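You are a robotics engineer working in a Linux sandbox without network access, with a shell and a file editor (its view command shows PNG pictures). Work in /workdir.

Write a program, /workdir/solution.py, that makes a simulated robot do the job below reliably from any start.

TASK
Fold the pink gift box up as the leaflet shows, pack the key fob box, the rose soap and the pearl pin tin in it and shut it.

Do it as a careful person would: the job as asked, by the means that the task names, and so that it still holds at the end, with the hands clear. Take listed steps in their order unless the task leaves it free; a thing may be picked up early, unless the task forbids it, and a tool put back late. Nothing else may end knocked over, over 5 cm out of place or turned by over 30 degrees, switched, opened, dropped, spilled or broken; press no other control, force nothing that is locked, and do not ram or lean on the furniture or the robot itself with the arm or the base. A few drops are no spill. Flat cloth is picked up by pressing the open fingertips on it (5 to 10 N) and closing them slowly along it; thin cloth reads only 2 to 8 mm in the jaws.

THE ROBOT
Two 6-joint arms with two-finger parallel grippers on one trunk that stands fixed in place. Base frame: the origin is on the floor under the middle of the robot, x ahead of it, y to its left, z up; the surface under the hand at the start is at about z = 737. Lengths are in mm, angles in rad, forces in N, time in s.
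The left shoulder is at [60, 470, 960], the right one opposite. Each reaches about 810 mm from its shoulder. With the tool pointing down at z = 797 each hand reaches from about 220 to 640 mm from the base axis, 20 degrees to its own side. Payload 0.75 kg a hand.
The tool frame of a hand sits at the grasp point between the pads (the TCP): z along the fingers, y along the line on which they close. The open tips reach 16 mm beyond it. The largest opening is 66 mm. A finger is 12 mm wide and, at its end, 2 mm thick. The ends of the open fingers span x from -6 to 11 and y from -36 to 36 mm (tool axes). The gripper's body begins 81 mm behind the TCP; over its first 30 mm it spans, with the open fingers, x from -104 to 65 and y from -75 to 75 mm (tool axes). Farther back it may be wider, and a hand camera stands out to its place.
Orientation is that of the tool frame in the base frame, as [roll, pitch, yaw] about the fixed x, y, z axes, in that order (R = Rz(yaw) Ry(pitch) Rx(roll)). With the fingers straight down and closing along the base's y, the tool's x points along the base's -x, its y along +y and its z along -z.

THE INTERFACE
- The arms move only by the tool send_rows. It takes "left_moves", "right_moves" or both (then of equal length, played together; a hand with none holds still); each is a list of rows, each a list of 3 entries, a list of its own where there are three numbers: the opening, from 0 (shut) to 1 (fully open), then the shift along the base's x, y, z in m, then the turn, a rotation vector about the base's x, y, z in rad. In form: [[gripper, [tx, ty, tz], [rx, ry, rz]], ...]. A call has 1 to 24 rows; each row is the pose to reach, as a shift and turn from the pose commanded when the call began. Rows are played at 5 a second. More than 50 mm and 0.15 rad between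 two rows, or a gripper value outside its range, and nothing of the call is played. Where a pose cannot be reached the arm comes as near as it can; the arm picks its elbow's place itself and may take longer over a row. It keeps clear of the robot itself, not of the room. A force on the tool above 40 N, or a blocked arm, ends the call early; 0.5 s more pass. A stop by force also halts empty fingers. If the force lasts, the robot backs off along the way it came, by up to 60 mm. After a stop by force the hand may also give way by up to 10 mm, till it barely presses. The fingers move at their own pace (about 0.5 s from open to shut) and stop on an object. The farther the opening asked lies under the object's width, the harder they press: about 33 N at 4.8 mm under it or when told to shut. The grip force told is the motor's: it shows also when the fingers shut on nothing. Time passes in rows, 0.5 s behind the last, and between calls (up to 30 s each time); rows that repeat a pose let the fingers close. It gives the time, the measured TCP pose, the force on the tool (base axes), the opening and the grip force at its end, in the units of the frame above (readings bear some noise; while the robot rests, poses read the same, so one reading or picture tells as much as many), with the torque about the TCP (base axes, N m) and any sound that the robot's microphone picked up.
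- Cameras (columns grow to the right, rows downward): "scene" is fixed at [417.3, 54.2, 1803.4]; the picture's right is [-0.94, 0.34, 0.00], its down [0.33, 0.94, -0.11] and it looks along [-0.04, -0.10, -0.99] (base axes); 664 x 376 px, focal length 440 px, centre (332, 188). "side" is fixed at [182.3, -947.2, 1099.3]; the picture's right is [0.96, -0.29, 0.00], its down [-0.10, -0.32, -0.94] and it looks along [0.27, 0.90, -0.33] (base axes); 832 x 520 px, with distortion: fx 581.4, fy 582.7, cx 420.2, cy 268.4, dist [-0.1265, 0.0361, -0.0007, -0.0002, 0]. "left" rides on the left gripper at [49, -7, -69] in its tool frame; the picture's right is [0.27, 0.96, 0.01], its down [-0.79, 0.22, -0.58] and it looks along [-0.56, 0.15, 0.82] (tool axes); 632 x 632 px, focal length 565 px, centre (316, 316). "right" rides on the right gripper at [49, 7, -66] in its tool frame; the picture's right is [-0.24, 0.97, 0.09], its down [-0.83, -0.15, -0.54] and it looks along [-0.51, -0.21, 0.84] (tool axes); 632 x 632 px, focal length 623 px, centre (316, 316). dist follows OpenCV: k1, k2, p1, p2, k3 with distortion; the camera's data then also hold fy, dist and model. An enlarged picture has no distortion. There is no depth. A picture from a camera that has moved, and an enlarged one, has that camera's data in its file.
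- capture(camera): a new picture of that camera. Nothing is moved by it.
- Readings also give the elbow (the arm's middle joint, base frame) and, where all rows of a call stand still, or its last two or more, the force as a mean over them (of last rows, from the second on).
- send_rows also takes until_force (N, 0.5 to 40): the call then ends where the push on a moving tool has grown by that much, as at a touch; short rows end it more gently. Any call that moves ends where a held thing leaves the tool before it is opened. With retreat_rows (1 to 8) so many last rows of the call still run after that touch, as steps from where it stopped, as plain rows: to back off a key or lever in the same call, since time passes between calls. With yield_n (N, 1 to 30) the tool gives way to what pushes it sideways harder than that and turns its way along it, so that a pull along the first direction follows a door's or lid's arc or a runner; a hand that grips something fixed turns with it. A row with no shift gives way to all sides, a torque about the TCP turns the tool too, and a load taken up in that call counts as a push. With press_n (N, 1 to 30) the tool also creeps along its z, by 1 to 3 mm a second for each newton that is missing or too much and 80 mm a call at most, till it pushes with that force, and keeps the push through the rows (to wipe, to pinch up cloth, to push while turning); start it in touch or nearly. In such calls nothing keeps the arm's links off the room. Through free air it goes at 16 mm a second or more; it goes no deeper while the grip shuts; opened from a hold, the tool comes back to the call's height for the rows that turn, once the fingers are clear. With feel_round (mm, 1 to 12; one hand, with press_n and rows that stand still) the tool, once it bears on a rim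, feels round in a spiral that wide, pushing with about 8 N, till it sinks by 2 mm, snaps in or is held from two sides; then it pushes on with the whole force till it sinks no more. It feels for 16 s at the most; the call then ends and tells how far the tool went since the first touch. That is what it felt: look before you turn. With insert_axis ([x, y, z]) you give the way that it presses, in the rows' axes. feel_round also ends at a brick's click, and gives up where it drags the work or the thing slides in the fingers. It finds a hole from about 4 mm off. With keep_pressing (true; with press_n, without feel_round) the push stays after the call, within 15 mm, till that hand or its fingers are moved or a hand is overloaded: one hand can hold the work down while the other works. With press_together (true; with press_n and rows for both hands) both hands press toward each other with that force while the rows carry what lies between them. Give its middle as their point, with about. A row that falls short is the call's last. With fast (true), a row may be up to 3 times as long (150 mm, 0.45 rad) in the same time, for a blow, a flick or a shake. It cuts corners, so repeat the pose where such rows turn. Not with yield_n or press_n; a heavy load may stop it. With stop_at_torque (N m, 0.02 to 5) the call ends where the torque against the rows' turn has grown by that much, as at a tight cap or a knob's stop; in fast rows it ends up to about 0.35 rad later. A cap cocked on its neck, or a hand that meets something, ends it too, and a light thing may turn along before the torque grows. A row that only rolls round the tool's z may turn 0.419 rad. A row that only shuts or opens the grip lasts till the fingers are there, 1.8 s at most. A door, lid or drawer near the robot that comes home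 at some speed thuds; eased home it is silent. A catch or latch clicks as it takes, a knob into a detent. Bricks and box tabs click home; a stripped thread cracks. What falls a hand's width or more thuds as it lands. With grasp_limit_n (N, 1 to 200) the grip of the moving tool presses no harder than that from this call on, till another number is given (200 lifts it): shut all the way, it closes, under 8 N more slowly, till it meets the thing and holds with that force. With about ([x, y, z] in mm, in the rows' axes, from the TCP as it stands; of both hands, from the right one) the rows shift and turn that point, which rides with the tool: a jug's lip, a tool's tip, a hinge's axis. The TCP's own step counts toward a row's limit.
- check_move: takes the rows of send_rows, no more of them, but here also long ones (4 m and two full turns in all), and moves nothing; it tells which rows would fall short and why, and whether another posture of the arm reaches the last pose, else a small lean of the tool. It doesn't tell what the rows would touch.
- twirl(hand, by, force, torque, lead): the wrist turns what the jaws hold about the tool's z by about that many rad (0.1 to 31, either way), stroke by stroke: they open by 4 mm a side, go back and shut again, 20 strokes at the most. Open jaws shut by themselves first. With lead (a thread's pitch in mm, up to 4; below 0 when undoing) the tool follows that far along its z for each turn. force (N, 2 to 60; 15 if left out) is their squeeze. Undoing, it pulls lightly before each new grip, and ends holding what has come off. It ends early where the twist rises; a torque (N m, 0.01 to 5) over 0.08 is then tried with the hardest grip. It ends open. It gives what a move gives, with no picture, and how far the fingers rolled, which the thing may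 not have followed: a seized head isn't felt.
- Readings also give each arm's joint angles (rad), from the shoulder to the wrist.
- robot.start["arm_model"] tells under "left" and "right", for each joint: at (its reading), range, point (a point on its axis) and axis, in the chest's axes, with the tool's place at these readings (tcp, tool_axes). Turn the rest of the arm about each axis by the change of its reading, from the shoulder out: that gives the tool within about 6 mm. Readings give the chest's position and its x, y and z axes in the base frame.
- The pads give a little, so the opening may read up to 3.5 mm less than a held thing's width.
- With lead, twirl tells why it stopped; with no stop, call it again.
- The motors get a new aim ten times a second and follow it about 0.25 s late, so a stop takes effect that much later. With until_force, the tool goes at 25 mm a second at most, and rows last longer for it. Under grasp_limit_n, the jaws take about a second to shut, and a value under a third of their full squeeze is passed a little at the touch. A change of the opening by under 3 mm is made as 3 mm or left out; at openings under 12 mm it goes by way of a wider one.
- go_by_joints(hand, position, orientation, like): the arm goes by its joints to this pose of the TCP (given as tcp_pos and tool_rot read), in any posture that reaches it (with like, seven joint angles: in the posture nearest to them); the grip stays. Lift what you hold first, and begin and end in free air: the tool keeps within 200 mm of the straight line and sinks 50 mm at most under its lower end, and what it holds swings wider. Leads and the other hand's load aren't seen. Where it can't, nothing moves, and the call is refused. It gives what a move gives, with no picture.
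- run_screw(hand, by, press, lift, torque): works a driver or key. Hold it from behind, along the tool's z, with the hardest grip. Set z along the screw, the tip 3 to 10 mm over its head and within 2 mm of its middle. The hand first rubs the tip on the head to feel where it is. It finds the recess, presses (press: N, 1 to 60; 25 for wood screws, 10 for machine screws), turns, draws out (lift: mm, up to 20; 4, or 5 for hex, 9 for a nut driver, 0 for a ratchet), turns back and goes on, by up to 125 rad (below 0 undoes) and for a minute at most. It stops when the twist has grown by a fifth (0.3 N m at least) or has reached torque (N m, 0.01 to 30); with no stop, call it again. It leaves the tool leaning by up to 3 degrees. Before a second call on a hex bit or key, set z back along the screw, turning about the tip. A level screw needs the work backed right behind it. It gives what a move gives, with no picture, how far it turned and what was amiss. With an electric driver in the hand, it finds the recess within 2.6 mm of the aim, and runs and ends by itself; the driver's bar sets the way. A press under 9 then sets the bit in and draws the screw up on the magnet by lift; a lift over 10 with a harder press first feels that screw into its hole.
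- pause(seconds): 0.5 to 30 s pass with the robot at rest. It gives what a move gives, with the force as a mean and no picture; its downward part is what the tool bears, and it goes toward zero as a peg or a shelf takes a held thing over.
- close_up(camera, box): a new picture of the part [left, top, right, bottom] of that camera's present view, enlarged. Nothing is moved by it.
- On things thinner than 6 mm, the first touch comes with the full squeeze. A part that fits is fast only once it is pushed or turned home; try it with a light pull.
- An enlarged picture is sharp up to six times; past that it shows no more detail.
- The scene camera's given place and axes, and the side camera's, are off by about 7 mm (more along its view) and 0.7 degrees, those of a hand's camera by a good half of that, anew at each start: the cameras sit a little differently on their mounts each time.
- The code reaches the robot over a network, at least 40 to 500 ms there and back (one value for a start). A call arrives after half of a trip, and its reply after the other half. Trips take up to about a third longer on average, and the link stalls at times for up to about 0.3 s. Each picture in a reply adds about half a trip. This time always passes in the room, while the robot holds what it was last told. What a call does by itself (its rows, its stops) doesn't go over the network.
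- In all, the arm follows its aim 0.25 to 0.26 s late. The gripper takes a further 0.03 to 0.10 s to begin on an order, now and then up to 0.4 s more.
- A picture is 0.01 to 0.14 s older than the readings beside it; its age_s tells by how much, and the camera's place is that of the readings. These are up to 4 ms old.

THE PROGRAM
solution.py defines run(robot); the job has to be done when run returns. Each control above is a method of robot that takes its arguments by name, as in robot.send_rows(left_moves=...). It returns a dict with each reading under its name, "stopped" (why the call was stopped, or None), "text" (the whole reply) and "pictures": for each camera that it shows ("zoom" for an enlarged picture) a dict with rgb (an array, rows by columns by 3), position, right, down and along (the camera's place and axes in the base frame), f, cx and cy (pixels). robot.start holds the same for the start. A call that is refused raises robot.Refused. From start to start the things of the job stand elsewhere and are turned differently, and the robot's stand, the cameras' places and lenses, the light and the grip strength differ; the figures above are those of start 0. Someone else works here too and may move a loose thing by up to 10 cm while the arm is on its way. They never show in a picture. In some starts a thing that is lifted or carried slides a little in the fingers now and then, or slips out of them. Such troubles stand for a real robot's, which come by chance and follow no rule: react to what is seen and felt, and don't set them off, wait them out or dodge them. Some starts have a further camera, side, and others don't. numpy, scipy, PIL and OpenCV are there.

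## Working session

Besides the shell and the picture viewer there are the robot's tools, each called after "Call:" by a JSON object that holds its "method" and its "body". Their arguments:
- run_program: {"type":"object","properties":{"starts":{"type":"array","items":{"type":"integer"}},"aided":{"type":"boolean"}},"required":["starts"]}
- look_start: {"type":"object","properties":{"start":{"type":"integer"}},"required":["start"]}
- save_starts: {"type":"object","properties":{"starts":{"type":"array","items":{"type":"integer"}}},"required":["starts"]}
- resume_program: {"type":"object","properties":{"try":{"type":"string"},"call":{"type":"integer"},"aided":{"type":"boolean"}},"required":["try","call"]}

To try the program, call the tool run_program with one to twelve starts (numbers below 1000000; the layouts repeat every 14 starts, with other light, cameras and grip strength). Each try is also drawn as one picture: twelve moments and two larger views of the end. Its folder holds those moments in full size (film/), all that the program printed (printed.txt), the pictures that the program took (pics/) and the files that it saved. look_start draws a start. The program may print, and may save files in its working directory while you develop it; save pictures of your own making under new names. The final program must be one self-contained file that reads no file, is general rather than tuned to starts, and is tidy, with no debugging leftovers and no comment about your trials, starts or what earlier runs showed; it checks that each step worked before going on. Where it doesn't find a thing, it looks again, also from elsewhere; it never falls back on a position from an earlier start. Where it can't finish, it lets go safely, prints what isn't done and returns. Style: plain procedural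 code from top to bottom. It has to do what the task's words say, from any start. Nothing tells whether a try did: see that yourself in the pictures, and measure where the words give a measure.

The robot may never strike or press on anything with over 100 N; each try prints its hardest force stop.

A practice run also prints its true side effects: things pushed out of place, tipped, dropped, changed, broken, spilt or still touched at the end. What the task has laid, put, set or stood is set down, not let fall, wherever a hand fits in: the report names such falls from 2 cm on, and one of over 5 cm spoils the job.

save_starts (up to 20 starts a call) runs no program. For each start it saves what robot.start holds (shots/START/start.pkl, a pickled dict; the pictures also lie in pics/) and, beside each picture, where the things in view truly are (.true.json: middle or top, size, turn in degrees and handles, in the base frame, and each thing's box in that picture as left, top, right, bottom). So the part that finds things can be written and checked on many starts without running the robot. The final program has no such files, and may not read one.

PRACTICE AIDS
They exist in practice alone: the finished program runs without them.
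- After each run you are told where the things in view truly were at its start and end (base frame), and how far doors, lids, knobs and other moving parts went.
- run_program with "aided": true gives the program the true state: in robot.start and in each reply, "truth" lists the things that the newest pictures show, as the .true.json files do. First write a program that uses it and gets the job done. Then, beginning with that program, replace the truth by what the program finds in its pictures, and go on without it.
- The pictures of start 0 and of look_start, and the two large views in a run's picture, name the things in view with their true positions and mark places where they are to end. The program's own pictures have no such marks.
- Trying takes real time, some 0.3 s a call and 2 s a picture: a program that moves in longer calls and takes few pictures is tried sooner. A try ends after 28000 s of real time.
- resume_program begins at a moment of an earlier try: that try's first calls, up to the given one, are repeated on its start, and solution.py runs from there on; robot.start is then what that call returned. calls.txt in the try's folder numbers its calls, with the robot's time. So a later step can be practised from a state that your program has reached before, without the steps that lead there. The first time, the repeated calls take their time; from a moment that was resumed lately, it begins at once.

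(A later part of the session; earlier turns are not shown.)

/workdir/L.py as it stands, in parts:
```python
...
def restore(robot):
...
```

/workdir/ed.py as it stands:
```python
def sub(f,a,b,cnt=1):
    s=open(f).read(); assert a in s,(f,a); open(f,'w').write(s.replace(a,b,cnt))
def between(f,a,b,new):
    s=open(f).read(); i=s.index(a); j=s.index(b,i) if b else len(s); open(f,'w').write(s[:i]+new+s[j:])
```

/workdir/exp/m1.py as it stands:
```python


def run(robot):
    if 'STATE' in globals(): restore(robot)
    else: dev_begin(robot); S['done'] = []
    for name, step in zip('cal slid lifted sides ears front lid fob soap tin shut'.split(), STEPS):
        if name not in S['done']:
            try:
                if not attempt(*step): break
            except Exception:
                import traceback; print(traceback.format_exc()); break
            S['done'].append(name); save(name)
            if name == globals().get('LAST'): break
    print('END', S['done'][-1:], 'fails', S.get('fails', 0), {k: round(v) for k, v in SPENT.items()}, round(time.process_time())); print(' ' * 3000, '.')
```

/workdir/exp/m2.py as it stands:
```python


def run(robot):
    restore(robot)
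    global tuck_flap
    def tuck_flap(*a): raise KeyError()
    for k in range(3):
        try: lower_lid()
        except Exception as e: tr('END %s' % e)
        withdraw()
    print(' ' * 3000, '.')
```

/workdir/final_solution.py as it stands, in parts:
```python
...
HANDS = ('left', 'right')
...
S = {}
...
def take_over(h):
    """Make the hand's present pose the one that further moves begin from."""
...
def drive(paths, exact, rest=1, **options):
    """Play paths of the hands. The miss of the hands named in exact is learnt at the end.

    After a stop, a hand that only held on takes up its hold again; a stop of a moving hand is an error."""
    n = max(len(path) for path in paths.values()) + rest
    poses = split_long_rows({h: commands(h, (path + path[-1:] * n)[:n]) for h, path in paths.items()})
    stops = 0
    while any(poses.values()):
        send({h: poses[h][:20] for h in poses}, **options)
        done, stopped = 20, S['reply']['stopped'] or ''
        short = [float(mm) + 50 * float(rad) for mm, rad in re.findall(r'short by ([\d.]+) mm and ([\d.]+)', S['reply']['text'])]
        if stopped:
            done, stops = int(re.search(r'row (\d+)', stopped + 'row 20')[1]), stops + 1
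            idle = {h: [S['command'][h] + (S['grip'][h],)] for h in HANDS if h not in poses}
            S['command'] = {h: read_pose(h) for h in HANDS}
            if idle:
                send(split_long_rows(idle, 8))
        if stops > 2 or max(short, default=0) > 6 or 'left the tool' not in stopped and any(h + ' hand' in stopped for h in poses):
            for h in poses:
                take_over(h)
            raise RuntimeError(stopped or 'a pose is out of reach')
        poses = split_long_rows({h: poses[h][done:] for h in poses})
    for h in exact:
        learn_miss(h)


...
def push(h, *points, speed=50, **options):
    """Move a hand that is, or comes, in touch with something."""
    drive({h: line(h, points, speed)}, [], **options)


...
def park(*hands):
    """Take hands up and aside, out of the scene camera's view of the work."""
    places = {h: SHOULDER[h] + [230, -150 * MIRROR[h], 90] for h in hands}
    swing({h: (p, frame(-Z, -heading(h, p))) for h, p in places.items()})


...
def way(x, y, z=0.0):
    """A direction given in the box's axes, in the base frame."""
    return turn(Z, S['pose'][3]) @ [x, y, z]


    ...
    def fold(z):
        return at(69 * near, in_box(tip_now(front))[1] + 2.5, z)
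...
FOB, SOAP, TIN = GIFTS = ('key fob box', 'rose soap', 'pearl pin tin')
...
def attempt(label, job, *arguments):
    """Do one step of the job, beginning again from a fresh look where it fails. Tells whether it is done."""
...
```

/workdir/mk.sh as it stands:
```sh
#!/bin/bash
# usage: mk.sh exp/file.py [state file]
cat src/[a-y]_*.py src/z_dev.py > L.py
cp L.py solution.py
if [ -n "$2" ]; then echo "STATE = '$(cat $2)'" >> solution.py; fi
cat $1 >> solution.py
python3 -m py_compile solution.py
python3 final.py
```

```bash
cd /workdir && sed -n '/SAVED soap/,/SAVED tin/p' runs/115_start224012/printed.txt | cut -c1-200; grep -n -i -B4 -A3 "stop\|short\|Could" runs/115_start*/printed.txt | cut -c1-260 | head -60; grep SAVED runs/115_start224012/printed.txt | tr '\n' ';'
```

```text
SAVED soap call 431
[432] LOOK [364   9 180] moved [ 0  0 -0] err [ 2 -0 -1]
   pearl pin tin score 0.93 at [685. 255.] fit [1. 1.]
   carry pearl pin tin left [685. 255.] [332. -31.] tilt -20 strain 0.96
   pearl pin tin score 1.00 at [687. 254.] fit [3. 2.] moved [ 2.2 -1.7] -0
   pearl pin tin score 0.40 at [725. 291.] fit [ 4. -1.] moved [38.  36.9] -1
[441] LOOK [364   9 180] moved [ 0 -0  0] err [ 2 -0 -1]
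   no pearl pin tin score 0.00
   pearl pin tin score 0.93 at [719. 292.] fit [1. 1.]
   carry pearl pin tin left [719. 292.] [534. 316.] tilt -40 strain 0.59
   pearl pin tin score 1.00 at [724. 293.] fit [4. 2.] moved [5.1 0.4] 0
   pearl pin tin score 0.93 at [727. 292.] fit [8. 6.] moved [ 2.5 -0.3] 0
[452] held 53.4/12  box[ 2. -0.] 1 t0 | l [-357.8 -287.8    6.4] e[-0.  -1.2 -0.8] F[ 7. -3.  5.]
[455] down 53.4/13  box[ 2. -0.] 1 t0 | l [-168.6 -307.6    7. ] e[-1.2  1.   0.8] F[ 1. -2.  7.]
[461] LOOK [364   9 180] moved [0 0 0] err [ 2 -0 -1]
   pearl pin tin score 0.93 at [531. 312.] fit [1. 1.]
   carry pearl pin tin left [531. 312.] [332. -31.] tilt -10 strain 0.31
   pearl pin tin score 0.99 at [532. 309.] fit [3. 2.] moved [ 1.  -3.1] 0
   pearl pin tin score 0.96 at [533. 309.] fit [4. 4.] moved [ 0.6 -0.3] 0
[469] held 53.8/12  box[ 2. -0.] 1 t0 | l [-163.3 -301.9    5. ] e[ 2.2 -0.4  0.2] F[ 0. -0.  0.]
   [470] stopped in row 6 (left hand): the held thing left the tool; the commanded pose is now the measured one
[473] LOOK [364   9 180] moved [0 0 0] err [ 2 -0 -1]
[473] down 0.0/20  box[ 2. -0.] 1 t0 | l [29.4 42.6 89.3] e[-2.6  2.6  9.3] F[ 4. -8.  0.]
[479] LOOK [364   9 180] moved [0 0 0] err [ 2 -0 -1]
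   no pearl pin tin score 0.18
   pearl pin tin score 0.94 at [505. 282.] fit [1. 1.]
   carry pearl pin tin left [505. 282.] [332. -31.] tilt -10 strain 0.31
   pearl pin tin score 0.99 at [506. 279.] fit [3. 3.] moved [ 1.1 -3.3] 0
   pearl pin tin score 0.97 at [507. 279.] fit [4. 4.] moved [0.8 0.1] -0
[489] held 53.8/12  box[ 2. -0.] 1 t0 | l [-138.9 -270.9    4.3] e[ 0.6  0.  -0.6] F[ 1. -0.  3.]
[492] LOOK [364   9 180] moved [0 0 0] err [ 2 -0 -1]
[494] down 53.8/12  box[ 2. -0.] 1 t0 | l [31.  40.2  8.1] e[-1.   0.2  1.2] F[ 1. -2.  7.]
[500] LOOK [362   9 180] moved [-2 -0  0] err [ 1 -2 -1]
SAVED tin call 501
runs/115_start154003/printed.txt-63-[295]    press 8.6/9 top=68 box[ 1. -1.] -0 t0 | r [ 69.  -79.9  60.1] e[-0.  -2.9  4.6] F[ 3.  2. 21.] | l [-14.9 -79.6  21.5] e[ 0.3 -1.   1.5] F[ 2. -5.  5.]
runs/115_start154003/printed.txt-64-   [297] heard: click, click
runs/115_start154003/printed.txt-65-[297]    press 9.0/6 top=80 in=101 box[ 1. -1.] -0 t0 | r [ 69.  -78.9  59. ] e[ 0.  -1.9  3.5] F[ 3.  0. 21.] | l [-15.4 -79.5  20.2] e[-0.2 -0.9  0.2] F[ 4. -6.  3.]
runs/115_start154003/printed.txt-66-[297] click 2 9.0/6  box[ 1. -1.] -0 t0 | r [ 69.  -78.9  59. ] e[ 0.  -1.9  3.5] F[ 3.  0. 21.]
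runs/115_start154003/printed.txt:67:   [298] right hand out of reach, approached as far as the arm can: row 2 (row 2: the arm would meet the other arm; short by 5.0 mm and 0.017 rad)
runs/115_start154003/printed.txt:68:   [299] left hand out of reach, approached as far as the arm can: row 1 (row 1: the arm would meet the other arm; short by 12.0 mm and 0.017 rad)
runs/115_start154003/printed.txt-69-[299] FAILED  box[ 1. -1.] -0 t0 | l [-15.2 -79.5  20.2] e[0. 0. 0.] F[ 4. -5.  5.] | r [ 68.4 -73.5  59.5] e[-12.6 -66.4 -50.5] F[ 0.  0. -3.]
runs/115_start154003/printed.txt-70-[('lock_front', 1191), ('click_tabs', 1172), ('push', 254), ('drive', 215)]
runs/115_start154003/printed.txt:71:Could not lock the front wall: a pose is out of reach
runs/115_start154003/printed.txt-72-SAVED front call 310
runs/115_start154003/printed.txt-73-[311] LOOK [374  -5 176] moved [ 0  1 -1] err [ 1  0 -1] bw -0(~-0) lid 0(~0)
runs/115_start154003/printed.txt-74-[322] LOOK [360  40 180] moved [ 0 -0  0] err [ 0  1 -1]
--
runs/115_start224012/printed.txt-16-[61] LOOK [396 -36 181] moved [ 0 -1 -0] err [ 1  1 -0]
runs/115_start224012/printed.txt-17-[66] LOOK [390 -20 179] moved [-5 -0 -1] err [ 1  1 -1]
runs/115_start224012/printed.txt-18-[77] rocked 42 49.6/14 Rs=44 box[ 1. -0.] 1 t0 | r [102.7  29.5  22. ] e[ 6.  -0.5  3.5] F[10. 13. 16.]
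runs/115_start224012/printed.txt-19-[86] rocked 42 44.5/13 Rs=65 box[-0. -0.] 1 t0 | r [99.6 29.7 21.1] e[ 7.1 -0.3  4.1] F[12. 18. 18.]
runs/115_start224012/printed.txt:20:   [89] stopped in row 6 (left hand): the force on the tool passed its limit at 40 N (the readings are from after the stop); the commanded pose is now the measured one
runs/115_start224012/printed.txt-21-[91] pinch 1.9/26 Rs=89 box[-0. -1.] 1 t0 | r [83.8 26.7  4.3] e[ 8.4 -3.3  1.3] F[ 2. -1. 10.]
runs/115_start224012/printed.txt-22-[98] LOOK [391 -19 180] moved [2 2 0] err [ 1  0 -0] Rs 63(~62) Ls -1(~1)
runs/115_start224012/printed.txt-23-[103] LOOK [391 -19 180] moved [ 0 -0  0] err [ 1  0 -0]
--
runs/115_start224012/printed.txt-51-[262] rocked 42 43.8/15 Rs=85 top=1 in=64 box[-1.  2.] -0 t0 | l [  -1.  -154.4   20.2] e[-1.  -3.4  2.8] F[ 10. -12.  21.]
runs/115_start224012/printed.txt-52-[265] pinch 2.2/20 Rfe=85 in=92 box[-1.  3.] -0 t0 | l [  -3.1 -138.6    3.9] e[ -3.1 -11.8  -0. ] F[  7. -11.  24.]
runs/115_start224012/printed.txt-53-[269] lifted Ls=89 Lfe=87 fw=59 top=11 in=35 box[-4.  4.] -1 t0 | l [  -7.5 -106.5   56.3] e[-7.5 -8.9  1.5] F[  6. -14.   7.]
runs/115_start224012/printed.txt-54-[272] LOOK [374 -13 179] moved [ 6 -3 -1] err [ 2  1 -0] fw 27(~27) in 46(~50)
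runs/115_start224012/printed.txt:55:   [281] stopped in row 3 (left hand): the held thing left the tool; the commanded pose is now the measured one
runs/115_start224012/printed.txt:56:   [283] stopped in row 3 (left hand): the held thing left the tool; the commanded pose is now the measured one
runs/115_start224012/printed.txt:57:   [285] stopped in row 2 (left hand): the held thing left the tool; the commanded pose is now the measured one
runs/115_start224012/printed.txt-58-[288] rolled 21.8/1[  5.8  -5.3 -19.3] Rs=89 Lfe=90 Rfe=90 fw=90 top=24 in=132 box[ 2. -0.] 0 t0 | l [-14.6 -75.   28.3] e[0.4 1.  5.8] F[ 2. -0.  5.]
runs/115_start224012/printed.txt-59-[290] pinched 9.9/26 top=50 in=125 box[ 0. -1.] 0 t0 | l [-18.5 -78.4  28.4] e[-3.5 -0.   8.4] F[ 0. -1.  1.]
runs/115_start224012/printed.txt-60-[294] LOOK [377 -14 178] moved [ 3 -1 -0] err [ 2  0 -1]
--
runs/115_start224012/printed.txt-126-   carry pearl pin tin left [531. 312.] [332. -31.] tilt -10 strain 0.31
runs/115_start224012/printed.txt-127-   pearl pin tin score 0.99 at [532. 309.] fit [3. 2.] moved [ 1.  -3.1] 0
runs/115_start224012/printed.txt-128-   pearl pin tin score 0.96 at [533. 309.] fit [4. 4.] moved [ 0.6 -0.3] 0
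runs/115_start224012/printed.txt-129-[469] held 53.8/12  box[ 2. -0.] 1 t0 | l [-163.3 -301.9    5. ] e[ 2.2 -0.4  0.2] F[ 0. -0.  0.]
runs/115_start224012/printed.txt:130:   [470] stopped in row 6 (left hand): the held thing left the tool; the commanded pose is now the measured one
runs/115_start224012/printed.txt-131-[473] LOOK [364   9 180] moved [0 0 0] err [ 2 -0 -1]
runs/115_start224012/printed.txt-132-[473] down 0.0/20  box[ 2. -0.] 1 t0 | l [29.4 42.6 89.3] e[-2.6  2.6  9.3] F[ 4. -8.  0.]
runs/115_start224012/printed.txt-133-[479] LOOK [364   9 180] moved [0 0 0] err [ 2 -0 -1]
--
runs/115_start434013/printed.txt-32-[132] LOOK [373 -22 183] moved [ 8 -2  3] err [-1 -1  0]
runs/115_start434013/printed.txt-33-[143] rocked 42 49.9/12 Ls=44 Rs=62 box[ 2. -0.] -2 t0 | r [-104.5   51.9   22.4] e[-9.5  6.9  3.2] F[-10.  -5.  21.]
runs/115_start434013/printed.txt-34-[147] rocked 0 48.0/14 Ls=19 box[ 1. -0.] -1 t0 | r [-110.   46.    4.] e[4.9 1.  1.2] F[-1. -1. 22.]
runs/115_start434013/printed.txt-35-[156] rocked 42 44.9/13 Ls=66 box[6. 2.] -3 t0 | r [-96.3  52.1  21.4] e[-9.8  7.1  3.6] F[-4. -2. 18.]
runs/115_start434013/printed.txt:36:   [157] stopped in row 4 (right hand): the held thing left the tool; the commanded pose is now the measured one
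runs/115_start434013/printed.txt-37-[161] pinch 1.9/33 Ls=90 box[6. 2.] -3 t0 | r [-80.1  48.9   5.7] e[-1.3  3.9  1.8] F[4. 3. 5.]
runs/115_start434013/printed.txt-38-[168] LOOK [368 -24 182] moved [-5 -3 -1] err [-0 -1  1] Rs 62(~61) Ls 64(~63)
runs/115_start434013/printed.txt-39-SAVED lifted call 168
SAVED cal call 37;SAVED slid call 55;SAVED lifted call 145;SAVED sides call 183;SAVED ears call 237;SAVED front call 316;SAVED lid call 391;SAVED fob call 411;SAVED soap call 431;SAVED tin call 501;SAVED shut call 538;
```

```bash
cd /workdir && cat > exp/far1.py <<'E'


def run(robot):
    restore(robot)
    S['reply'] = robot.start
    for h in HANDS: take_over(h)
    park(*HANDS)
    print(attempt('pack', pack, TIN)); print(' ' * 3000, '.')
E
./mk.sh exp/far1.py runs/115_start224012/soap.state; sed -n '/^def click_tabs/,/^def lock_front/p' src/f_fold.py
```

```text
def click_tabs(front, rear):
    """Press on the fold of the pinched front wall till its tabs click into their slots."""
    near = near_side()
    aside = np.interp(S['pose'][0], (362, 378), (0.3, 0.37))  # away from the other hand, as far as the robot's base allows
    swing({rear: (at(80 * near, 10, 110), frame(way(-aside * near, -0.5, -1), way(0.25 * near, -1)))}, 0)
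    push(front, to(grip=0, force=-3 * Z), rest=4, grasp_limit_n=7)
    look()

    def fold(z):
        return at(69 * near, in_box(tip_now(front))[1] + 2.5, z)
    move(rear, fold(76) + way(0, 45))  # the hand comes in low, under the other arm's wrist
    move(rear, fold(68) + way(0, 15), fold(66))
    height = 60
    for stroke in range(24):
        height = min(height, in_box(tip_now(rear))[2])
        if S['clicks'] or felt(rear) > 33 or height < 49:
            break
        if squeeze(front) > 12:
            push(front, to(grip=0, force=-3 * Z), grasp_limit_n=6.9 - stroke / 100)
        insist(rear, fold(height - 4.5))
        if not S['clicks'] and felt(rear) > 18:
            push(rear, to(), rest=10)
        tr('   press' + G(front), rear, front)  # DEV
    for grip in (0.2, 0, 0.2):
        if not S['clicks']:
            push(front, to(grip=grip, force=-3 * Z), rest=6, grasp_limit_n=200)
    tr('click %d' % S['clicks'] + G(front), rear)  # DEV
    relax(rear)
    push(rear, fold(68), fold(80) + way(8 * near, 45), fold(110) + way(12 * near, 70), speed=70)
    push(front, to(grip=0, force=-8 * Z), rest=3, grasp_limit_n=200)
    park(rear)
    require(S['clicks'], 'the tabs do not click')


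def lock_front():
```

Call:
{"method": "resume_program", "body": {"try": "114_start224012", "call": 444}}

```text
start 224012: the program ran to its end; ended at 1053 s after 58 calls; force stops 0; side effects: none; picture: runs/116_start224012/film.png
truly, at the start (base frame, mm): pink gift box middle [404.0, -80.0, 742.0], turned -169.0 degrees; key fob box middle [408.0, 305.0, 751.0], turned -142.0 degrees; pink gift box inside top [404.0, -82.0, 744.0], turned -169.0 degrees; rose soap middle [515.0, 251.0, 750.0], turned 94.0 degrees; pearl pin tin middle [687.0, 258.0, 750.0], turned 76.0 degrees; pink gift box right side middle [293.0, -103.0, 742.0], turned to 0.0 degrees (shut 90.0, open 0.0); pink gift box right front ear middle [272.0, 3.0, 742.0], turned to -0.0 degrees (shut 90.0, open 0.0); pink gift box right back ear middle [314.0, -208.0, 742.0], turned to 0.0 degrees (shut 90.0, open 0.0); pink gift box front wall middle [382.0, 26.0, 742.0], turned to -0.0 degrees (shut 90.0, open 0.0); pink gift box wall top middle [377.0, 55.0, 742.0], turned to -0.0 degrees (shut 90.0, open 0.0); pink gift box back wall middle [425.0, -187.0, 742.0], turned to -0.0 degrees (shut 90.0, open 0.0); pink gift box inner wall middle [371.0, 84.0, 742.0], turned to -0.0 degrees (shut 90.0, open 0.0); pink gift box left side middle [515.0, -58.0, 742.0], turned to -0.0 degrees (shut 90.0, open 0.0); pink gift box right lid wing middle [346.0, -311.0, 742.0], turned to 0.0 degrees (shut 90.0, open 0.0); pink gift box left front ear middle [493.0, 47.0, 742.0], turned to -0.0 degrees (shut 90.0, open 0.0); pink gift box lid middle [445.0, -288.0, 742.0], turned to 0.0 degrees (shut 90.0, open 0.0)
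truly, at the end (base frame, mm): pink gift box middle [366.0, 14.0, 742.0], turned -180.0 degrees; key fob box middle [400.0, 10.0, 754.0], turned -87.0 degrees; pink gift box inside top [366.0, 12.0, 744.0], turned -180.0 degrees; rose soap middle [333.0, 37.0, 753.0], turned 180.0 degrees; pearl pin tin middle [335.0, -23.0, 753.0], turned 60.0 degrees; grey plug middle [341.0, -560.0, 747.0], turned -7.0 degrees; pink gift box lid flap middle [367.0, -225.0, 893.0], turned to 60.0 degrees (shut 90.0, open 0.0)
truly, parts that move: pink gift box right side turns from 90 (shut) to 0 (open) degrees: 0 at the start, 0 to 155.4 on the way, 88.4 at the end; pink gift box right front ear turns from 90 (shut) to 0 (open) degrees: -0 at the start, -49.6 to 156 on the way, 89.8 at the end; pink gift box right back ear turns from 90 (shut) to 0 (open) degrees: 0 at the start, -49.9 to 157 on the way, 84.9 at the end; pink gift box front wall turns from 90 (shut) to 0 (open) degrees: -0 at the start, -2.4 to 90.6 on the way, 89.7 at the end; pink gift box wall top turns from 90 (shut) to 0 (open) degrees: -0 at the start, -0.1 to 80.2 on the way, 75.7 at the end; pink gift box back wall turns from 90 (shut) to 0 (open) degrees: -0 at the start, -1.9 to 40 on the way, 39 at the end; pink gift box inner wall turns from 90 (shut) to 0 (open) degrees: -0 at the start, -0 to 131 on the way, 103.3 at the end; pink gift box left side turns from 90 (shut) to 0 (open) degrees: -0 at the start, -0 to 159.4 on the way, 89.5 at the end
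                                                                                                                                                                                                                                                                                                                                                                                                                                                                                                                                                                                                                                                                                                                                                                                                                                                                                                                                                                                                                                                                                                                                                                                                                                                                                                                                                                                                                                                                                                                                                                                                                                                                                                                                                                                                                                                                                                                                                                                                                                                                                                                                                                                                                                                                                                                                                                                                                                                                                                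                                                                                                  .
```

```bash
cd /workdir && cut -c1-200 runs/116_start224012/printed.txt
```

```text
[433] LOOK [363  12 179] moved [-1  4 -0] err [ 1  3 -2]
   no pearl pin tin score 0.00
   pearl pin tin score 0.94 at [775. 266.] fit [1. 1.]
   DRAG pearl pin tin left [759.6 270.2 762.4] [-55.8  15.9   0. ] -0.6427876096865393 1.1529123685872422
[443] dragged  box[1. 3.] 2 t0 | l [-337.9 -276.8   21. ] e[0.1 1.  0.8] F[ 1. -1. -2.]
[446] LOOK [363  12 179] moved [-0 -0  0] err [ 1  3 -2]
   no pearl pin tin score 0.00
   pearl pin tin score 0.94 at [718. 281.] fit [1. 1.]
   carry pearl pin tin left [718. 281.] [534. 316.] tilt 40 strain 0.58
   pearl pin tin score 0.99 at [715. 280.] fit [2. 2.] moved [-2.4 -1.2] 0
   pearl pin tin score 0.90 at [715. 279.] fit [3. 3.] moved [-0.3 -0.5] 0
[459] held 53.4/13  box[1. 3.] 2 t0 | l [-351.4 -272.6   10.6] e[-1.8 -1.2  3.4] F[ 1. -0.  1.]
[462] down 53.4/12  box[1. 3.] 2 t0 | l [-168.8 -305.8    9.9] e[-1.  -0.   3.7] F[ 2. -0.  9.]
[469] LOOK [363  12 179] moved [ 0  0 -0] err [ 1  3 -2]
   pearl pin tin score 0.93 at [536. 316.] fit [1. 1.]
   carry pearl pin tin left [536. 316.] [330. -27.] tilt -10 strain 0.26
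   pearl pin tin score 0.99 at [537. 313.] fit [2. 3.] moved [ 1.1 -3.3] 0
   pearl pin tin score 0.97 at [538. 313.] fit [4. 4.] moved [0.5 0.1] -0
[477] held 52.5/12  box[1. 3.] 2 t0 | l [-169.  -305.2    2.1] e[ 1.  -2.4 -2.8] F[0. 1. 1.]
[480] LOOK [363  12 179] moved [-0 -0  0] err [ 1  3 -2]
[482] down 52.5/12  box[1. 3.] 2 t0 | l [33.5 37.9  5.6] e[ 1.5 -2.1 -1.3] F[ 1. -2.  4.]
[488] LOOK [361  12 179] moved [-2 -0  0] err [-2  3 -2]
True
                                                                                                                                                                                                        
```

```bash
cd /workdir && grep -h "out of reach, appr" runs/*/printed.txt | sed 's/\[[0-9]*\]//' | cut -c1-330 | tail -25; grep -l "would meet the other arm" runs/*/printed.txt | tr '\n' ' '
```

```text
    right hand out of reach, approached as far as the arm can: row 1 (row 1: the arm would meet the robot's body; short by 3.0 mm and 0.0 rad)
    right hand out of reach, approached as far as the arm can: row 1 (row 1: the arm would meet the robot's body; short by 5.0 mm and 0.0 rad)
    left hand out of reach, approached as far as the arm can: row 3 (row 3: the arm would meet the robot's body; short by 17.0 mm and 0.0 rad)
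    left hand out of reach, approached as far as the arm can: row 3 (row 3: the arm would meet the robot's body; short by 16.0 mm and 0.0 rad)
    left hand out of reach, approached as far as the arm can: row 3 (row 3: the arm would meet the robot's body; short by 18.0 mm and 0.0 rad)
    left hand out of reach, approached as far as the arm can: row 3 (row 3: the arm would meet the robot's body; short by 20.0 mm and 0.0 rad)
    right hand out of reach, approached as far as the arm can: row 1 (row 1: the arm would meet the robot's body; short by 4.0 mm and 0.0 rad)
    left hand out of reach, approached as far as the arm can: row 1 (row 1: the arm is stretched; short by 10.0 mm and 0.035 rad)
    right hand out of reach, approached as far as the arm can: row 4 (row 4: the arm would meet the other arm; short by 7.0 mm and 0.0 rad)
    right hand out of reach, approached as far as the arm can: row 1 (row 1: the arm would meet the other arm; short by 7.0 mm and 0.017 rad)
    right hand out of reach, approached as far as the arm can: row 1 (row 1: the arm can't take that pose from this posture; short by 0.0 mm and 0.052 rad)
    right hand out of reach, approached as far as the arm can: row 4 (row 4: joint 2 at its end (1 is at the shoulder); short by 3.0 mm and 0.07 rad)
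    right hand out of reach, approached as far as the arm can: row 6 (row 6: joint 2 at its end (1 is at the shoulder); short by 9.0 mm and 0.0 rad)
    right hand out of reach, approached as far as the arm can: row 5 (row 5: joint 2 at its end (1 is at the shoulder); short by 4.0 mm and 0.0 rad)
    right hand out of reach, approached as far as the arm can: row 4 (row 4: joint 2 at its end (1 is at the shoulder); short by 3.0 mm and 0.07 rad)
    right hand out of reach, approached as far as the arm can: row 6 (row 6: joint 2 at its end (1 is at the shoulder); short by 10.0 mm and 0.0 rad)
    right hand out of reach, approached as far as the arm can: row 6 (row 6: joint 2 at its end (1 is at the shoulder); short by 9.0 mm and 0.0 rad)
    right hand out of reach, approached as far as the arm can: row 6 (row 6: joint 2 at its end (1 is at the shoulder); short by 9.0 mm and 0.0 rad)
right hand out of reach, approached as far as the arm can: row 1 (row 1: the arm would meet the other arm; short by 7.0 mm and 0.017 rad)
    right hand out of reach, approached as far as the arm can: row 1 (row 1: the arm would meet the other arm; short by 7.0 mm and 0.017 rad)
    right hand out of reach, approached as far as the arm can: row 1 (row 1: the arm would meet the other arm; short by 7.0 mm and 0.017 rad)
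    right hand out of reach, approached as far as the arm can: row 1 (row 1: the arm would meet the other arm; short by 8.0 mm and 0.017 rad)
    right hand out of reach, approached as far as the arm can: row 1 (row 1: the arm would meet the other arm; short by 8.0 mm and 0.017 rad)
    right hand out of reach, approached as far as the arm can: row 2 (row 2: the arm would meet the other arm; short by 5.0 mm and 0.017 rad)
    left hand out of reach, approached as far as the arm can: row 1 (row 1: the arm would meet the other arm; short by 12.0 mm and 0.017 rad)
runs/056_start4/printed.txt runs/091_start400002/printed.txt runs/110_start560017/printed.txt runs/111_start560017/printed.txt runs/112_start560017/printed.txt runs/115_start154003/printed.txt 
```

```bash
cd /workdir && python3 - <<'E'
from ed import *
f='src/b_arm.py'
sub(f,'''        done, stopped = 20, S['reply']['stopped'] or ''
        short = [float(mm) + 50 * float(rad) for mm, rad in re.findall(r'short by ([\\d.]+) mm and ([\\d.]+)', S['reply']['text'])]
''','''        done, short, stopped = 20, 0, S['reply']['stopped'] or ''
        if row := re.search(r'\\(row (\\d+):.*?short by ([\\d.]+) mm and ([\\d.]+)', S['reply']['text']):  # such a row ends the call
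            done, short = int(row[1]), float(row[2]) + 50 * float(row[3])
            S['command'].update({h: poses[h][done - 1][:2] for h in poses})
''',1)
sub(f,"max(short, default=0) > 6","short > 6",1)
f='src/f_fold.py'
sub(f,"push(rear, fold(68), fold(80) + way(8 * near, 45), fold(110) + way(12 * near, 70), speed=70)",
 "push(rear, fold(65) + way(2 * near, 0), fold(67) + way(6 * near, 15), fold(76) + way(9 * near, 45), fold(110) + way(12 * near, 80), speed=70)",1)
E
grep SAVED runs/115_start154003/printed.txt | tr '\n' ';'; (echo "LAST='front'"; cat exp/m1.py) > exp/m2.py; ./mk.sh exp/m2.py runs/115_start154003/ears.state; awk '{ if (length($0)>145) print FILENAME": "length($0) }' final_solution.py; sed -n '/^def drive/,/^def to/p' src/b_arm.py
```

```text
SAVED cal call 38;SAVED slid call 55;SAVED lifted call 137;SAVED sides call 175;SAVED ears call 229;SAVED front call 310;SAVED lid call 389;SAVED fob call 408;SAVED soap call 446;SAVED tin call 467;SAVED shut call 504;final_solution.py: 146
def drive(paths, exact, rest=1, **options):
    """Play paths of the hands. The miss of the hands named in exact is learnt at the end.

    After a stop, a hand that only held on takes up its hold again; a stop of a moving hand is an error."""
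    n = max(len(path) for path in paths.values()) + rest
    poses = split_long_rows({h: commands(h, (path + path[-1:] * n)[:n]) for h, path in paths.items()})
    stops = 0
    while any(poses.values()):
        send({h: poses[h][:20] for h in poses}, **options)
        done, short, stopped = 20, 0, S['reply']['stopped'] or ''
        if row := re.search(r'\(row (\d+):.*?short by ([\d.]+) mm and ([\d.]+)', S['reply']['text']):  # such a row ends the call
            done, short = int(row[1]), float(row[2]) + 50 * float(row[3])
            S['command'].update({h: poses[h][done - 1][:2] for h in poses})
        if stopped:
            done, stops = int(re.search(r'row (\d+)', stopped + 'row 20')[1]), stops + 1
            idle = {h: [S['command'][h] + (S['grip'][h],)] for h in HANDS if h not in poses}
            S['command'] = {h: read_pose(h) for h in HANDS}
            if idle:
                send(split_long_rows(idle, 8))
        if stops > 2 or short > 6 or 'left the tool' not in stopped and any(h + ' hand' in stopped for h in poses):
            for h in poses:
                take_over(h)
            raise RuntimeError(stopped or 'a pose is out of reach')
        poses = split_long_rows({h: poses[h][done:] for h in poses})
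    for h in exact:
        learn_miss(h)


def to(tip=None, axes=None, grip=None, force=(0, 0, 0)):
```

```bash
cd /workdir && python3 - <<'E'
from ed import *
sub('src/b_arm.py',"poses[h][done - 1][:2]","poses[h][:done][-1][:2]",1)
sub('src/f_fold.py',"push(rear, fold(65) + way(2 * near, 0), fold(67) + way(6 * near, 15), fold(76) + way(9 * near, 45), fold(110) + way(12 * near, 80), speed=70)",
 "push(rear, *[fold(z) + way(x * near, y) for x, y, z in ((2, 0, 65), (6, 15, 67), (9, 45, 76), (12, 80, 110))], speed=70)",1)
E
./mk.sh exp/m2.py runs/115_start154003/ears.state
```

```text
(no output)
```

Call:
{"method": "resume_program", "body": {"try": "115_start154003", "call": 229, "aided": true}}

```text
start 154003: the program ran to its end; ended at 666 s after 86 calls; force stops 0; side effects: order box front is still touched; order box inner is still touched; picture: runs/117_start154003/film.png
truly, at the start (base frame, mm): pink gift box middle [395.0, -35.0, 739.0], turned 170.0 degrees; key fob box middle [388.0, 256.0, 747.0], turned -134.0 degrees; pink gift box inside top [395.0, -37.0, 741.0], turned 170.0 degrees; rose soap middle [569.0, 128.0, 747.0], turned -1.0 degrees; pearl pin tin middle [581.0, 265.0, 748.0], turned -14.0 degrees; pink gift box back wall middle [377.0, -142.0, 739.0], turned to -0.0 degrees (shut 90.0, open 0.0); pink gift box left back ear middle [489.0, -160.0, 739.0], turned to 0.0 degrees (shut 90.0, open 0.0); pink gift box left side middle [507.0, -54.0, 739.0], turned to -0.0 degrees (shut 90.0, open 0.0); pink gift box lid middle [360.0, -244.0, 739.0], turned to 0.0 degrees (shut 90.0, open 0.0); pink gift box right back ear middle [266.0, -123.0, 739.0], turned to 0.0 degrees (shut 90.0, open 0.0); pink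 gift box right side middle [284.0, -17.0, 739.0], turned to -0.0 degrees (shut 90.0, open 0.0); pink gift box left lid wing middle [461.0, -264.0, 739.0], turned to 0.0 degrees (shut 90.0, open 0.0); pink gift box inner wall middle [423.0, 130.0, 739.0], turned to -0.0 degrees (shut 90.0, open 0.0); pink gift box right lid wing middle [259.0, -230.0, 739.0], turned to 0.0 degrees (shut 90.0, open 0.0); pink gift box front wall middle [414.0, 71.0, 739.0], turned to -0.0 degrees (shut 90.0, open 0.0); pink gift box right front ear middle [302.0, 89.0, 739.0], turned to -0.0 degrees (shut 90.0, open 0.0)
truly, at the end (base frame, mm): pink gift box middle [375.0, -12.0, 739.0], turned 176.0 degrees; key fob box middle [388.0, 256.0, 747.0], turned -134.0 degrees; pink gift box inside top [375.0, -13.0, 741.0], turned 176.0 degrees; rose soap middle [570.0, 130.0, 747.0], turned -4.0 degrees; pearl pin tin middle [581.0, 265.0, 748.0], turned -14.0 degrees; pink gift box inner wall middle [380.0, 64.0, 767.0], turned to 100.0 degrees (shut 90.0, open 0.0); pink gift box front wall middle [381.0, 70.0, 766.0], turned to 89.6 degrees (shut 90.0, open 0.0); pink gift box wall top middle [380.0, 67.0, 793.0], turned to 80.4 degrees (shut 90.0, open 0.0); pink gift box left front ear middle [438.0, 63.0, 766.0], turned to 89.6 degrees (shut 90.0, open 0.0); pink gift box right front ear middle [323.0, 70.0, 766.0], turned to 89.6 degrees (shut 90.0, open 0.0); pink gift box left side middle [462.0, -17.0, 766.0], turned to 89.1 degrees (shut 90.0, open 0.0); pink gift box right side middle [289.0, -6.0, 766.0], turned to 89.0 degrees (shut 90.0, open 0.0); pink gift box left back ear middle [428.0, -96.0, 766.0], turned to 84.0 degrees (shut 90.0, open 0.0); pink gift box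 right back ear middle [313.0, -89.0, 767.0], turned to 84.3 degrees (shut 90.0, open 0.0); pink gift box back wall middle [369.0, -120.0, 740.0], turned to -0.2 degrees (shut 90.0, open 0.0); pink gift box lid middle [362.0, -223.0, 739.0], turned to -0.1 degrees (shut 90.0, open 0.0)
truly, parts that move: pink gift box back wall turns from 90 (shut) to 0 (open) degrees: -0 at the start, -1.6 to 3 on the way, -0.2 at the end; pink gift box left back ear turns from 90 (shut) to 0 (open) degrees: 0 at the start, -54.7 to 155.7 on the way, 84 at the end; pink gift box left side turns from 90 (shut) to 0 (open) degrees: -0 at the start, -0 to 157 on the way, 89.1 at the end; pink gift box lid turns from 90 (shut) to 0 (open) degrees: 0 at the start, -0.5 to 0.1 on the way, -0.1 at the end; pink gift box right back ear turns from 90 (shut) to 0 (open) degrees: 0 at the start, -55.3 to 155.1 on the way, 84.3 at the end; pink gift box right side turns from 90 (shut) to 0 (open) degrees: -0 at the start, -0 to 157 on the way, 89 at the end; pink gift box left lid wing turns from 90 (shut) to 0 (open) degrees: 0 at the start, 0 to 0.1 on the way, 0.1 at the end; pink gift box inner wall turns from 90 (shut) to 0 (open) degrees: -0 at the start, -0 to 129.2 on the way, 100 at the end
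                                                                                                                                                                                                                                                                                                                                                                                                                                                                                                                                                                                                                                                                                                                                                                                                                                                                                                                                                                                                                                                                                                                                                                                                                                                                                                                                                                                                                                                                                                                                                                                                                                                                                                                                                                                                                                                                                                                                                                                                                                                                                                                                                                                                                                                                                                                                                                                                                                                                                                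                                                                                                  .
```

```bash
cd /workdir && cut -c1-200 runs/117_start154003/printed.txt | tail -22
```

```text
[287] LOOK [375 -13 177] moved [ 2 -7 -1] err [ 2  0 -0]
[290]    press 8.6/8 top=60 in=119 box[1. 1.] 0 t2 | r [ 69.4 -76.8  60.6] e[ 0.4 -1.1  5.1] F[ 2.  8. 10.] | l [-13.3 -78.3  26.9] e[-1.5  7.4  6.9] F[ 1. -0. -1.]
[291]    press 8.6/8  box[1. 0.] -1 t3 | r [ 68.2 -79.2  60.7] e[-0.8 -3.4  5.2] F[ 3.  8. 11.] | l [-14.6 -79.5  27.3] e[-2.8  6.2  7.3] F[-1. -2. -1.]
[292]    press 8.8/9  box[1. 0.] -1 t4 | r [ 67.4 -81.1  60.8] e[-1.6 -4.1  5.3] F[ 3. 10. 11.] | l [-15.3 -80.1  27.4] e[-3.5  5.6  7.4] F[-1. -2. -1.]
[293]    press 8.8/10  box[1. 0.] -1 t4 | r [ 67.2 -81.5  60.7] e[-1.8 -3.9  5.2] F[ 1.  1. 14.] | l [-15.4 -80.3  27.4] e[-3.7  5.4  7.4] F[-1. -1. -1.]
[294]    press 8.8/9  box[1. 0.] -1 t4 | r [ 67.1 -81.7  60.7] e[-1.9 -3.9  5.2] F[-1.  0. 17.] | l [-15.5 -80.3  27.4] e[-3.8  5.3  7.4] F[-1. -1. -2.]
[295]    press 8.6/8  box[-0. -1.] -1 t2 | r [ 67.2 -79.7  60.4] e[-1.8 -1.9  4.9] F[ 1.  2. 16.] | l [-15.4 -80.2  27.4] e[-3.7  5.5  7.4] F[-1. -0. -1.]
[296]    press 8.6/8  box[-0. -1.] -1 t2 | r [ 67.1 -79.5  60.4] e[-1.9 -1.7  4.9] F[-1. -2. 16.] | l [-15.4 -80.2  27.4] e[-3.7  5.5  7.4] F[-0.  0.  0.]
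[298]    press 8.6/9  box[-0. -2.] -1 t1 | r [ 67.2 -78.2  60. ] e[-1.8 -0.5  4.5] F[-0.  1. 20.] | l [-15.4 -79.9  27.4] e[-3.6  5.8  7.4] F[-0. -2. -2.]
[299]    press 8.6/9  box[-0. -1.] -1 t1 | r [ 67.4 -78.2  60.1] e[-1.6 -0.8  4.6] F[-2. -5. 14.] | l [-15.3 -79.9  27.4] e[-3.5  5.8  7.4] F[-1. -2. -1.]
[301]    press 8.6/8 top=62 box[-0. -1.] -1 t1 | r [ 67.4 -78.1  60.1] e[-1.6 -0.7  4.6] F[-2. -3. 19.] | l [-15.2 -79.8  27.4] e[-3.4  5.9  7.4] F[-1. -1. -2.]
[302]    press 8.6/9  box[-0. -1.] -1 t1 | r [ 67.4 -78.   60.1] e[-1.6 -0.7  4.6] F[-2. -1. 17.] | l [-15.2 -79.8  27.4] e[-3.4  5.9  7.4] F[-1. -1. -2.]
[304]    press 8.6/9 in=117 box[-0. -1.] -1 t1 | r [ 67.4 -78.   60. ] e[-1.6 -0.7  4.5] F[-1.  3. 21.] | l [-15.1 -79.8  27.4] e[-3.3  5.9  7.4] F[ 1. -1. -1.]
[306]    press 8.6/9  box[-0. -1.] -1 t1 | r [ 67.5 -78.   59.9] e[-1.5 -0.7  4.4] F[ 1.  5. 23.] | l [-15.1 -79.7  27.4] e[-3.3  6.   7.4] F[ 1. -2. -1.]
[308]    press 8.6/9  box[-0. -1.] -1 t1 | r [ 67.6 -78.   59.8] e[-1.4 -0.8  4.4] F[ 1.  4. 25.] | l [-15.  -79.7  27.3] e[-3.2  6.   7.3] F[ 0. -0. -2.]
[310]    press 8.9/10 top=73 in=108 box[ 1. -1.] -1 t1 | r [ 67.6 -77.8  59.2] e[-1.4 -0.6  3.9] F[ 1.  7. 27.] | l [-14.8 -79.6  27.3] e[-3.   6.1  7.3] F[ 0. -2. -1.]
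   [311] heard: click, click
[311]    press 9.1/6 top=80 in=100 box[ 1. -2.] -1 t1 | r [ 67.8 -77.7  58.4] e[-1.2 -0.6  3.7] F[ 1.  6. 25.] | l [-14.7 -80.4  27.1] e[-2.9  5.3  7.1] F[ 3. -4. -2.]
[311] click 2 9.1/6  box[ 1. -2.] -1 t1 | r [ 67.8 -77.7  58.4] e[-1.2 -0.6  3.7] F[ 1.  6. 25.]
SAVED front call 315
END ['front'] fails 0 {'close_up': 2, 'send_rows': 185} 3
                                                                                                                                                                                                        
```

```bash
cd /workdir && ./mk.sh exp/m1.py && cp final_solution.py solution.py && python3 -m py_compile solution.py && grep -c "DEV\|truth\|open(" solution.py; diff final_114.py solution.py; ls runs | grep -c "start8123"
```

```text
0
204,205c204,207
<         done, stopped = 20, S['reply']['stopped'] or ''
<         short = [float(mm) + 50 * float(rad) for mm, rad in re.findall(r'short by ([\d.]+) mm and ([\d.]+)', S['reply']['text'])]
---
>         done, short, stopped = 20, 0, S['reply']['stopped'] or ''
>         if row := re.search(r'\(row (\d+):.*?short by ([\d.]+) mm and ([\d.]+)', S['reply']['text']):  # such a row ends the call
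>             done, short = int(row[1]), float(row[2]) + 50 * float(row[3])
>             S['command'].update({h: poses[h][:done][-1][:2] for h in poses})
212c214
<         if stops > 2 or max(short, default=0) > 6 or 'left the tool' not in stopped and any(h + ' hand' in stopped for h in poses):
---
>         if stops > 2 or short > 6 or 'left the tool' not in stopped and any(h + ' hand' in stopped for h in poses):
1161c1163
<     push(rear, fold(68), fold(80) + way(8 * near, 45), fold(110) + way(12 * near, 70), speed=70)
---
>     push(rear, *[fold(z) + way(x * near, y) for x, y, z in ((2, 0, 65), (6, 15, 67), (9, 45, 76), (12, 80, 110))], speed=70)
1628,1629c1630,1633
<     """Slide a gift some way toward a place by pressing on its top. One that lies far out is hooked and drawn nearer."""
<     tip, step = gift['place'] + (TALL + 2) * Z, place - gift['place']
---
>     """Slide a gift some way toward a place by pressing on its top.
> 
>     One that lies far out is drawn nearer: hooked from behind or, where the arm is too short, by the near part of its top."""
>     tip, step, righting = gift['place'] + (TALL + 2) * Z, place - gift['place'], np.eye(3)
1632,1633c1636,1639
<     if np.linalg.norm((tip - SHOULDER[h])[:2]) > 560:
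<         tip, step = gift['place'] + (RADII[gift['name']] + 12) * heading(h, tip) + 12 * Z, -58 * heading(h, tip)
---
>     out, far, past = heading(h, tip), np.linalg.norm((tip - SHOULDER[h])[:2]), RADII[gift['name']] + 12
>     if far > 560:
>         tip = tip + past * out - 9 * Z if far + past < 722 else tip - np.clip(far - 715, 0, 16) * out
>         step, righting = -58 * out, turn(cross(Z, out), 10)
1635c1641,1645
<     R = min(choices, key=lambda R: max(strain(h, tip + d, R) for d in (0, 75 * Z, step))**2 + abs(R[2, 0]) + 5 * (room(tip, R) < 1))
---
> 
>     def cost(R):
>         worst = max(strain(h, tip, R), strain(h, tip + 75 * Z, R), strain(h, tip + step, righting @ R))
>         return worst**2 + abs(R[2, 0]) + 5 * (room(tip, R) < 1)
>     R = min(choices, key=cost)
1638c1648
<     push(h, tip, to(force=-6 * Z), to(tip + step, force=-6 * Z), rest=2)
---
>     push(h, tip, to(force=-6 * Z), to(tip + step, righting @ R, force=-6 * Z), rest=2)
0
```

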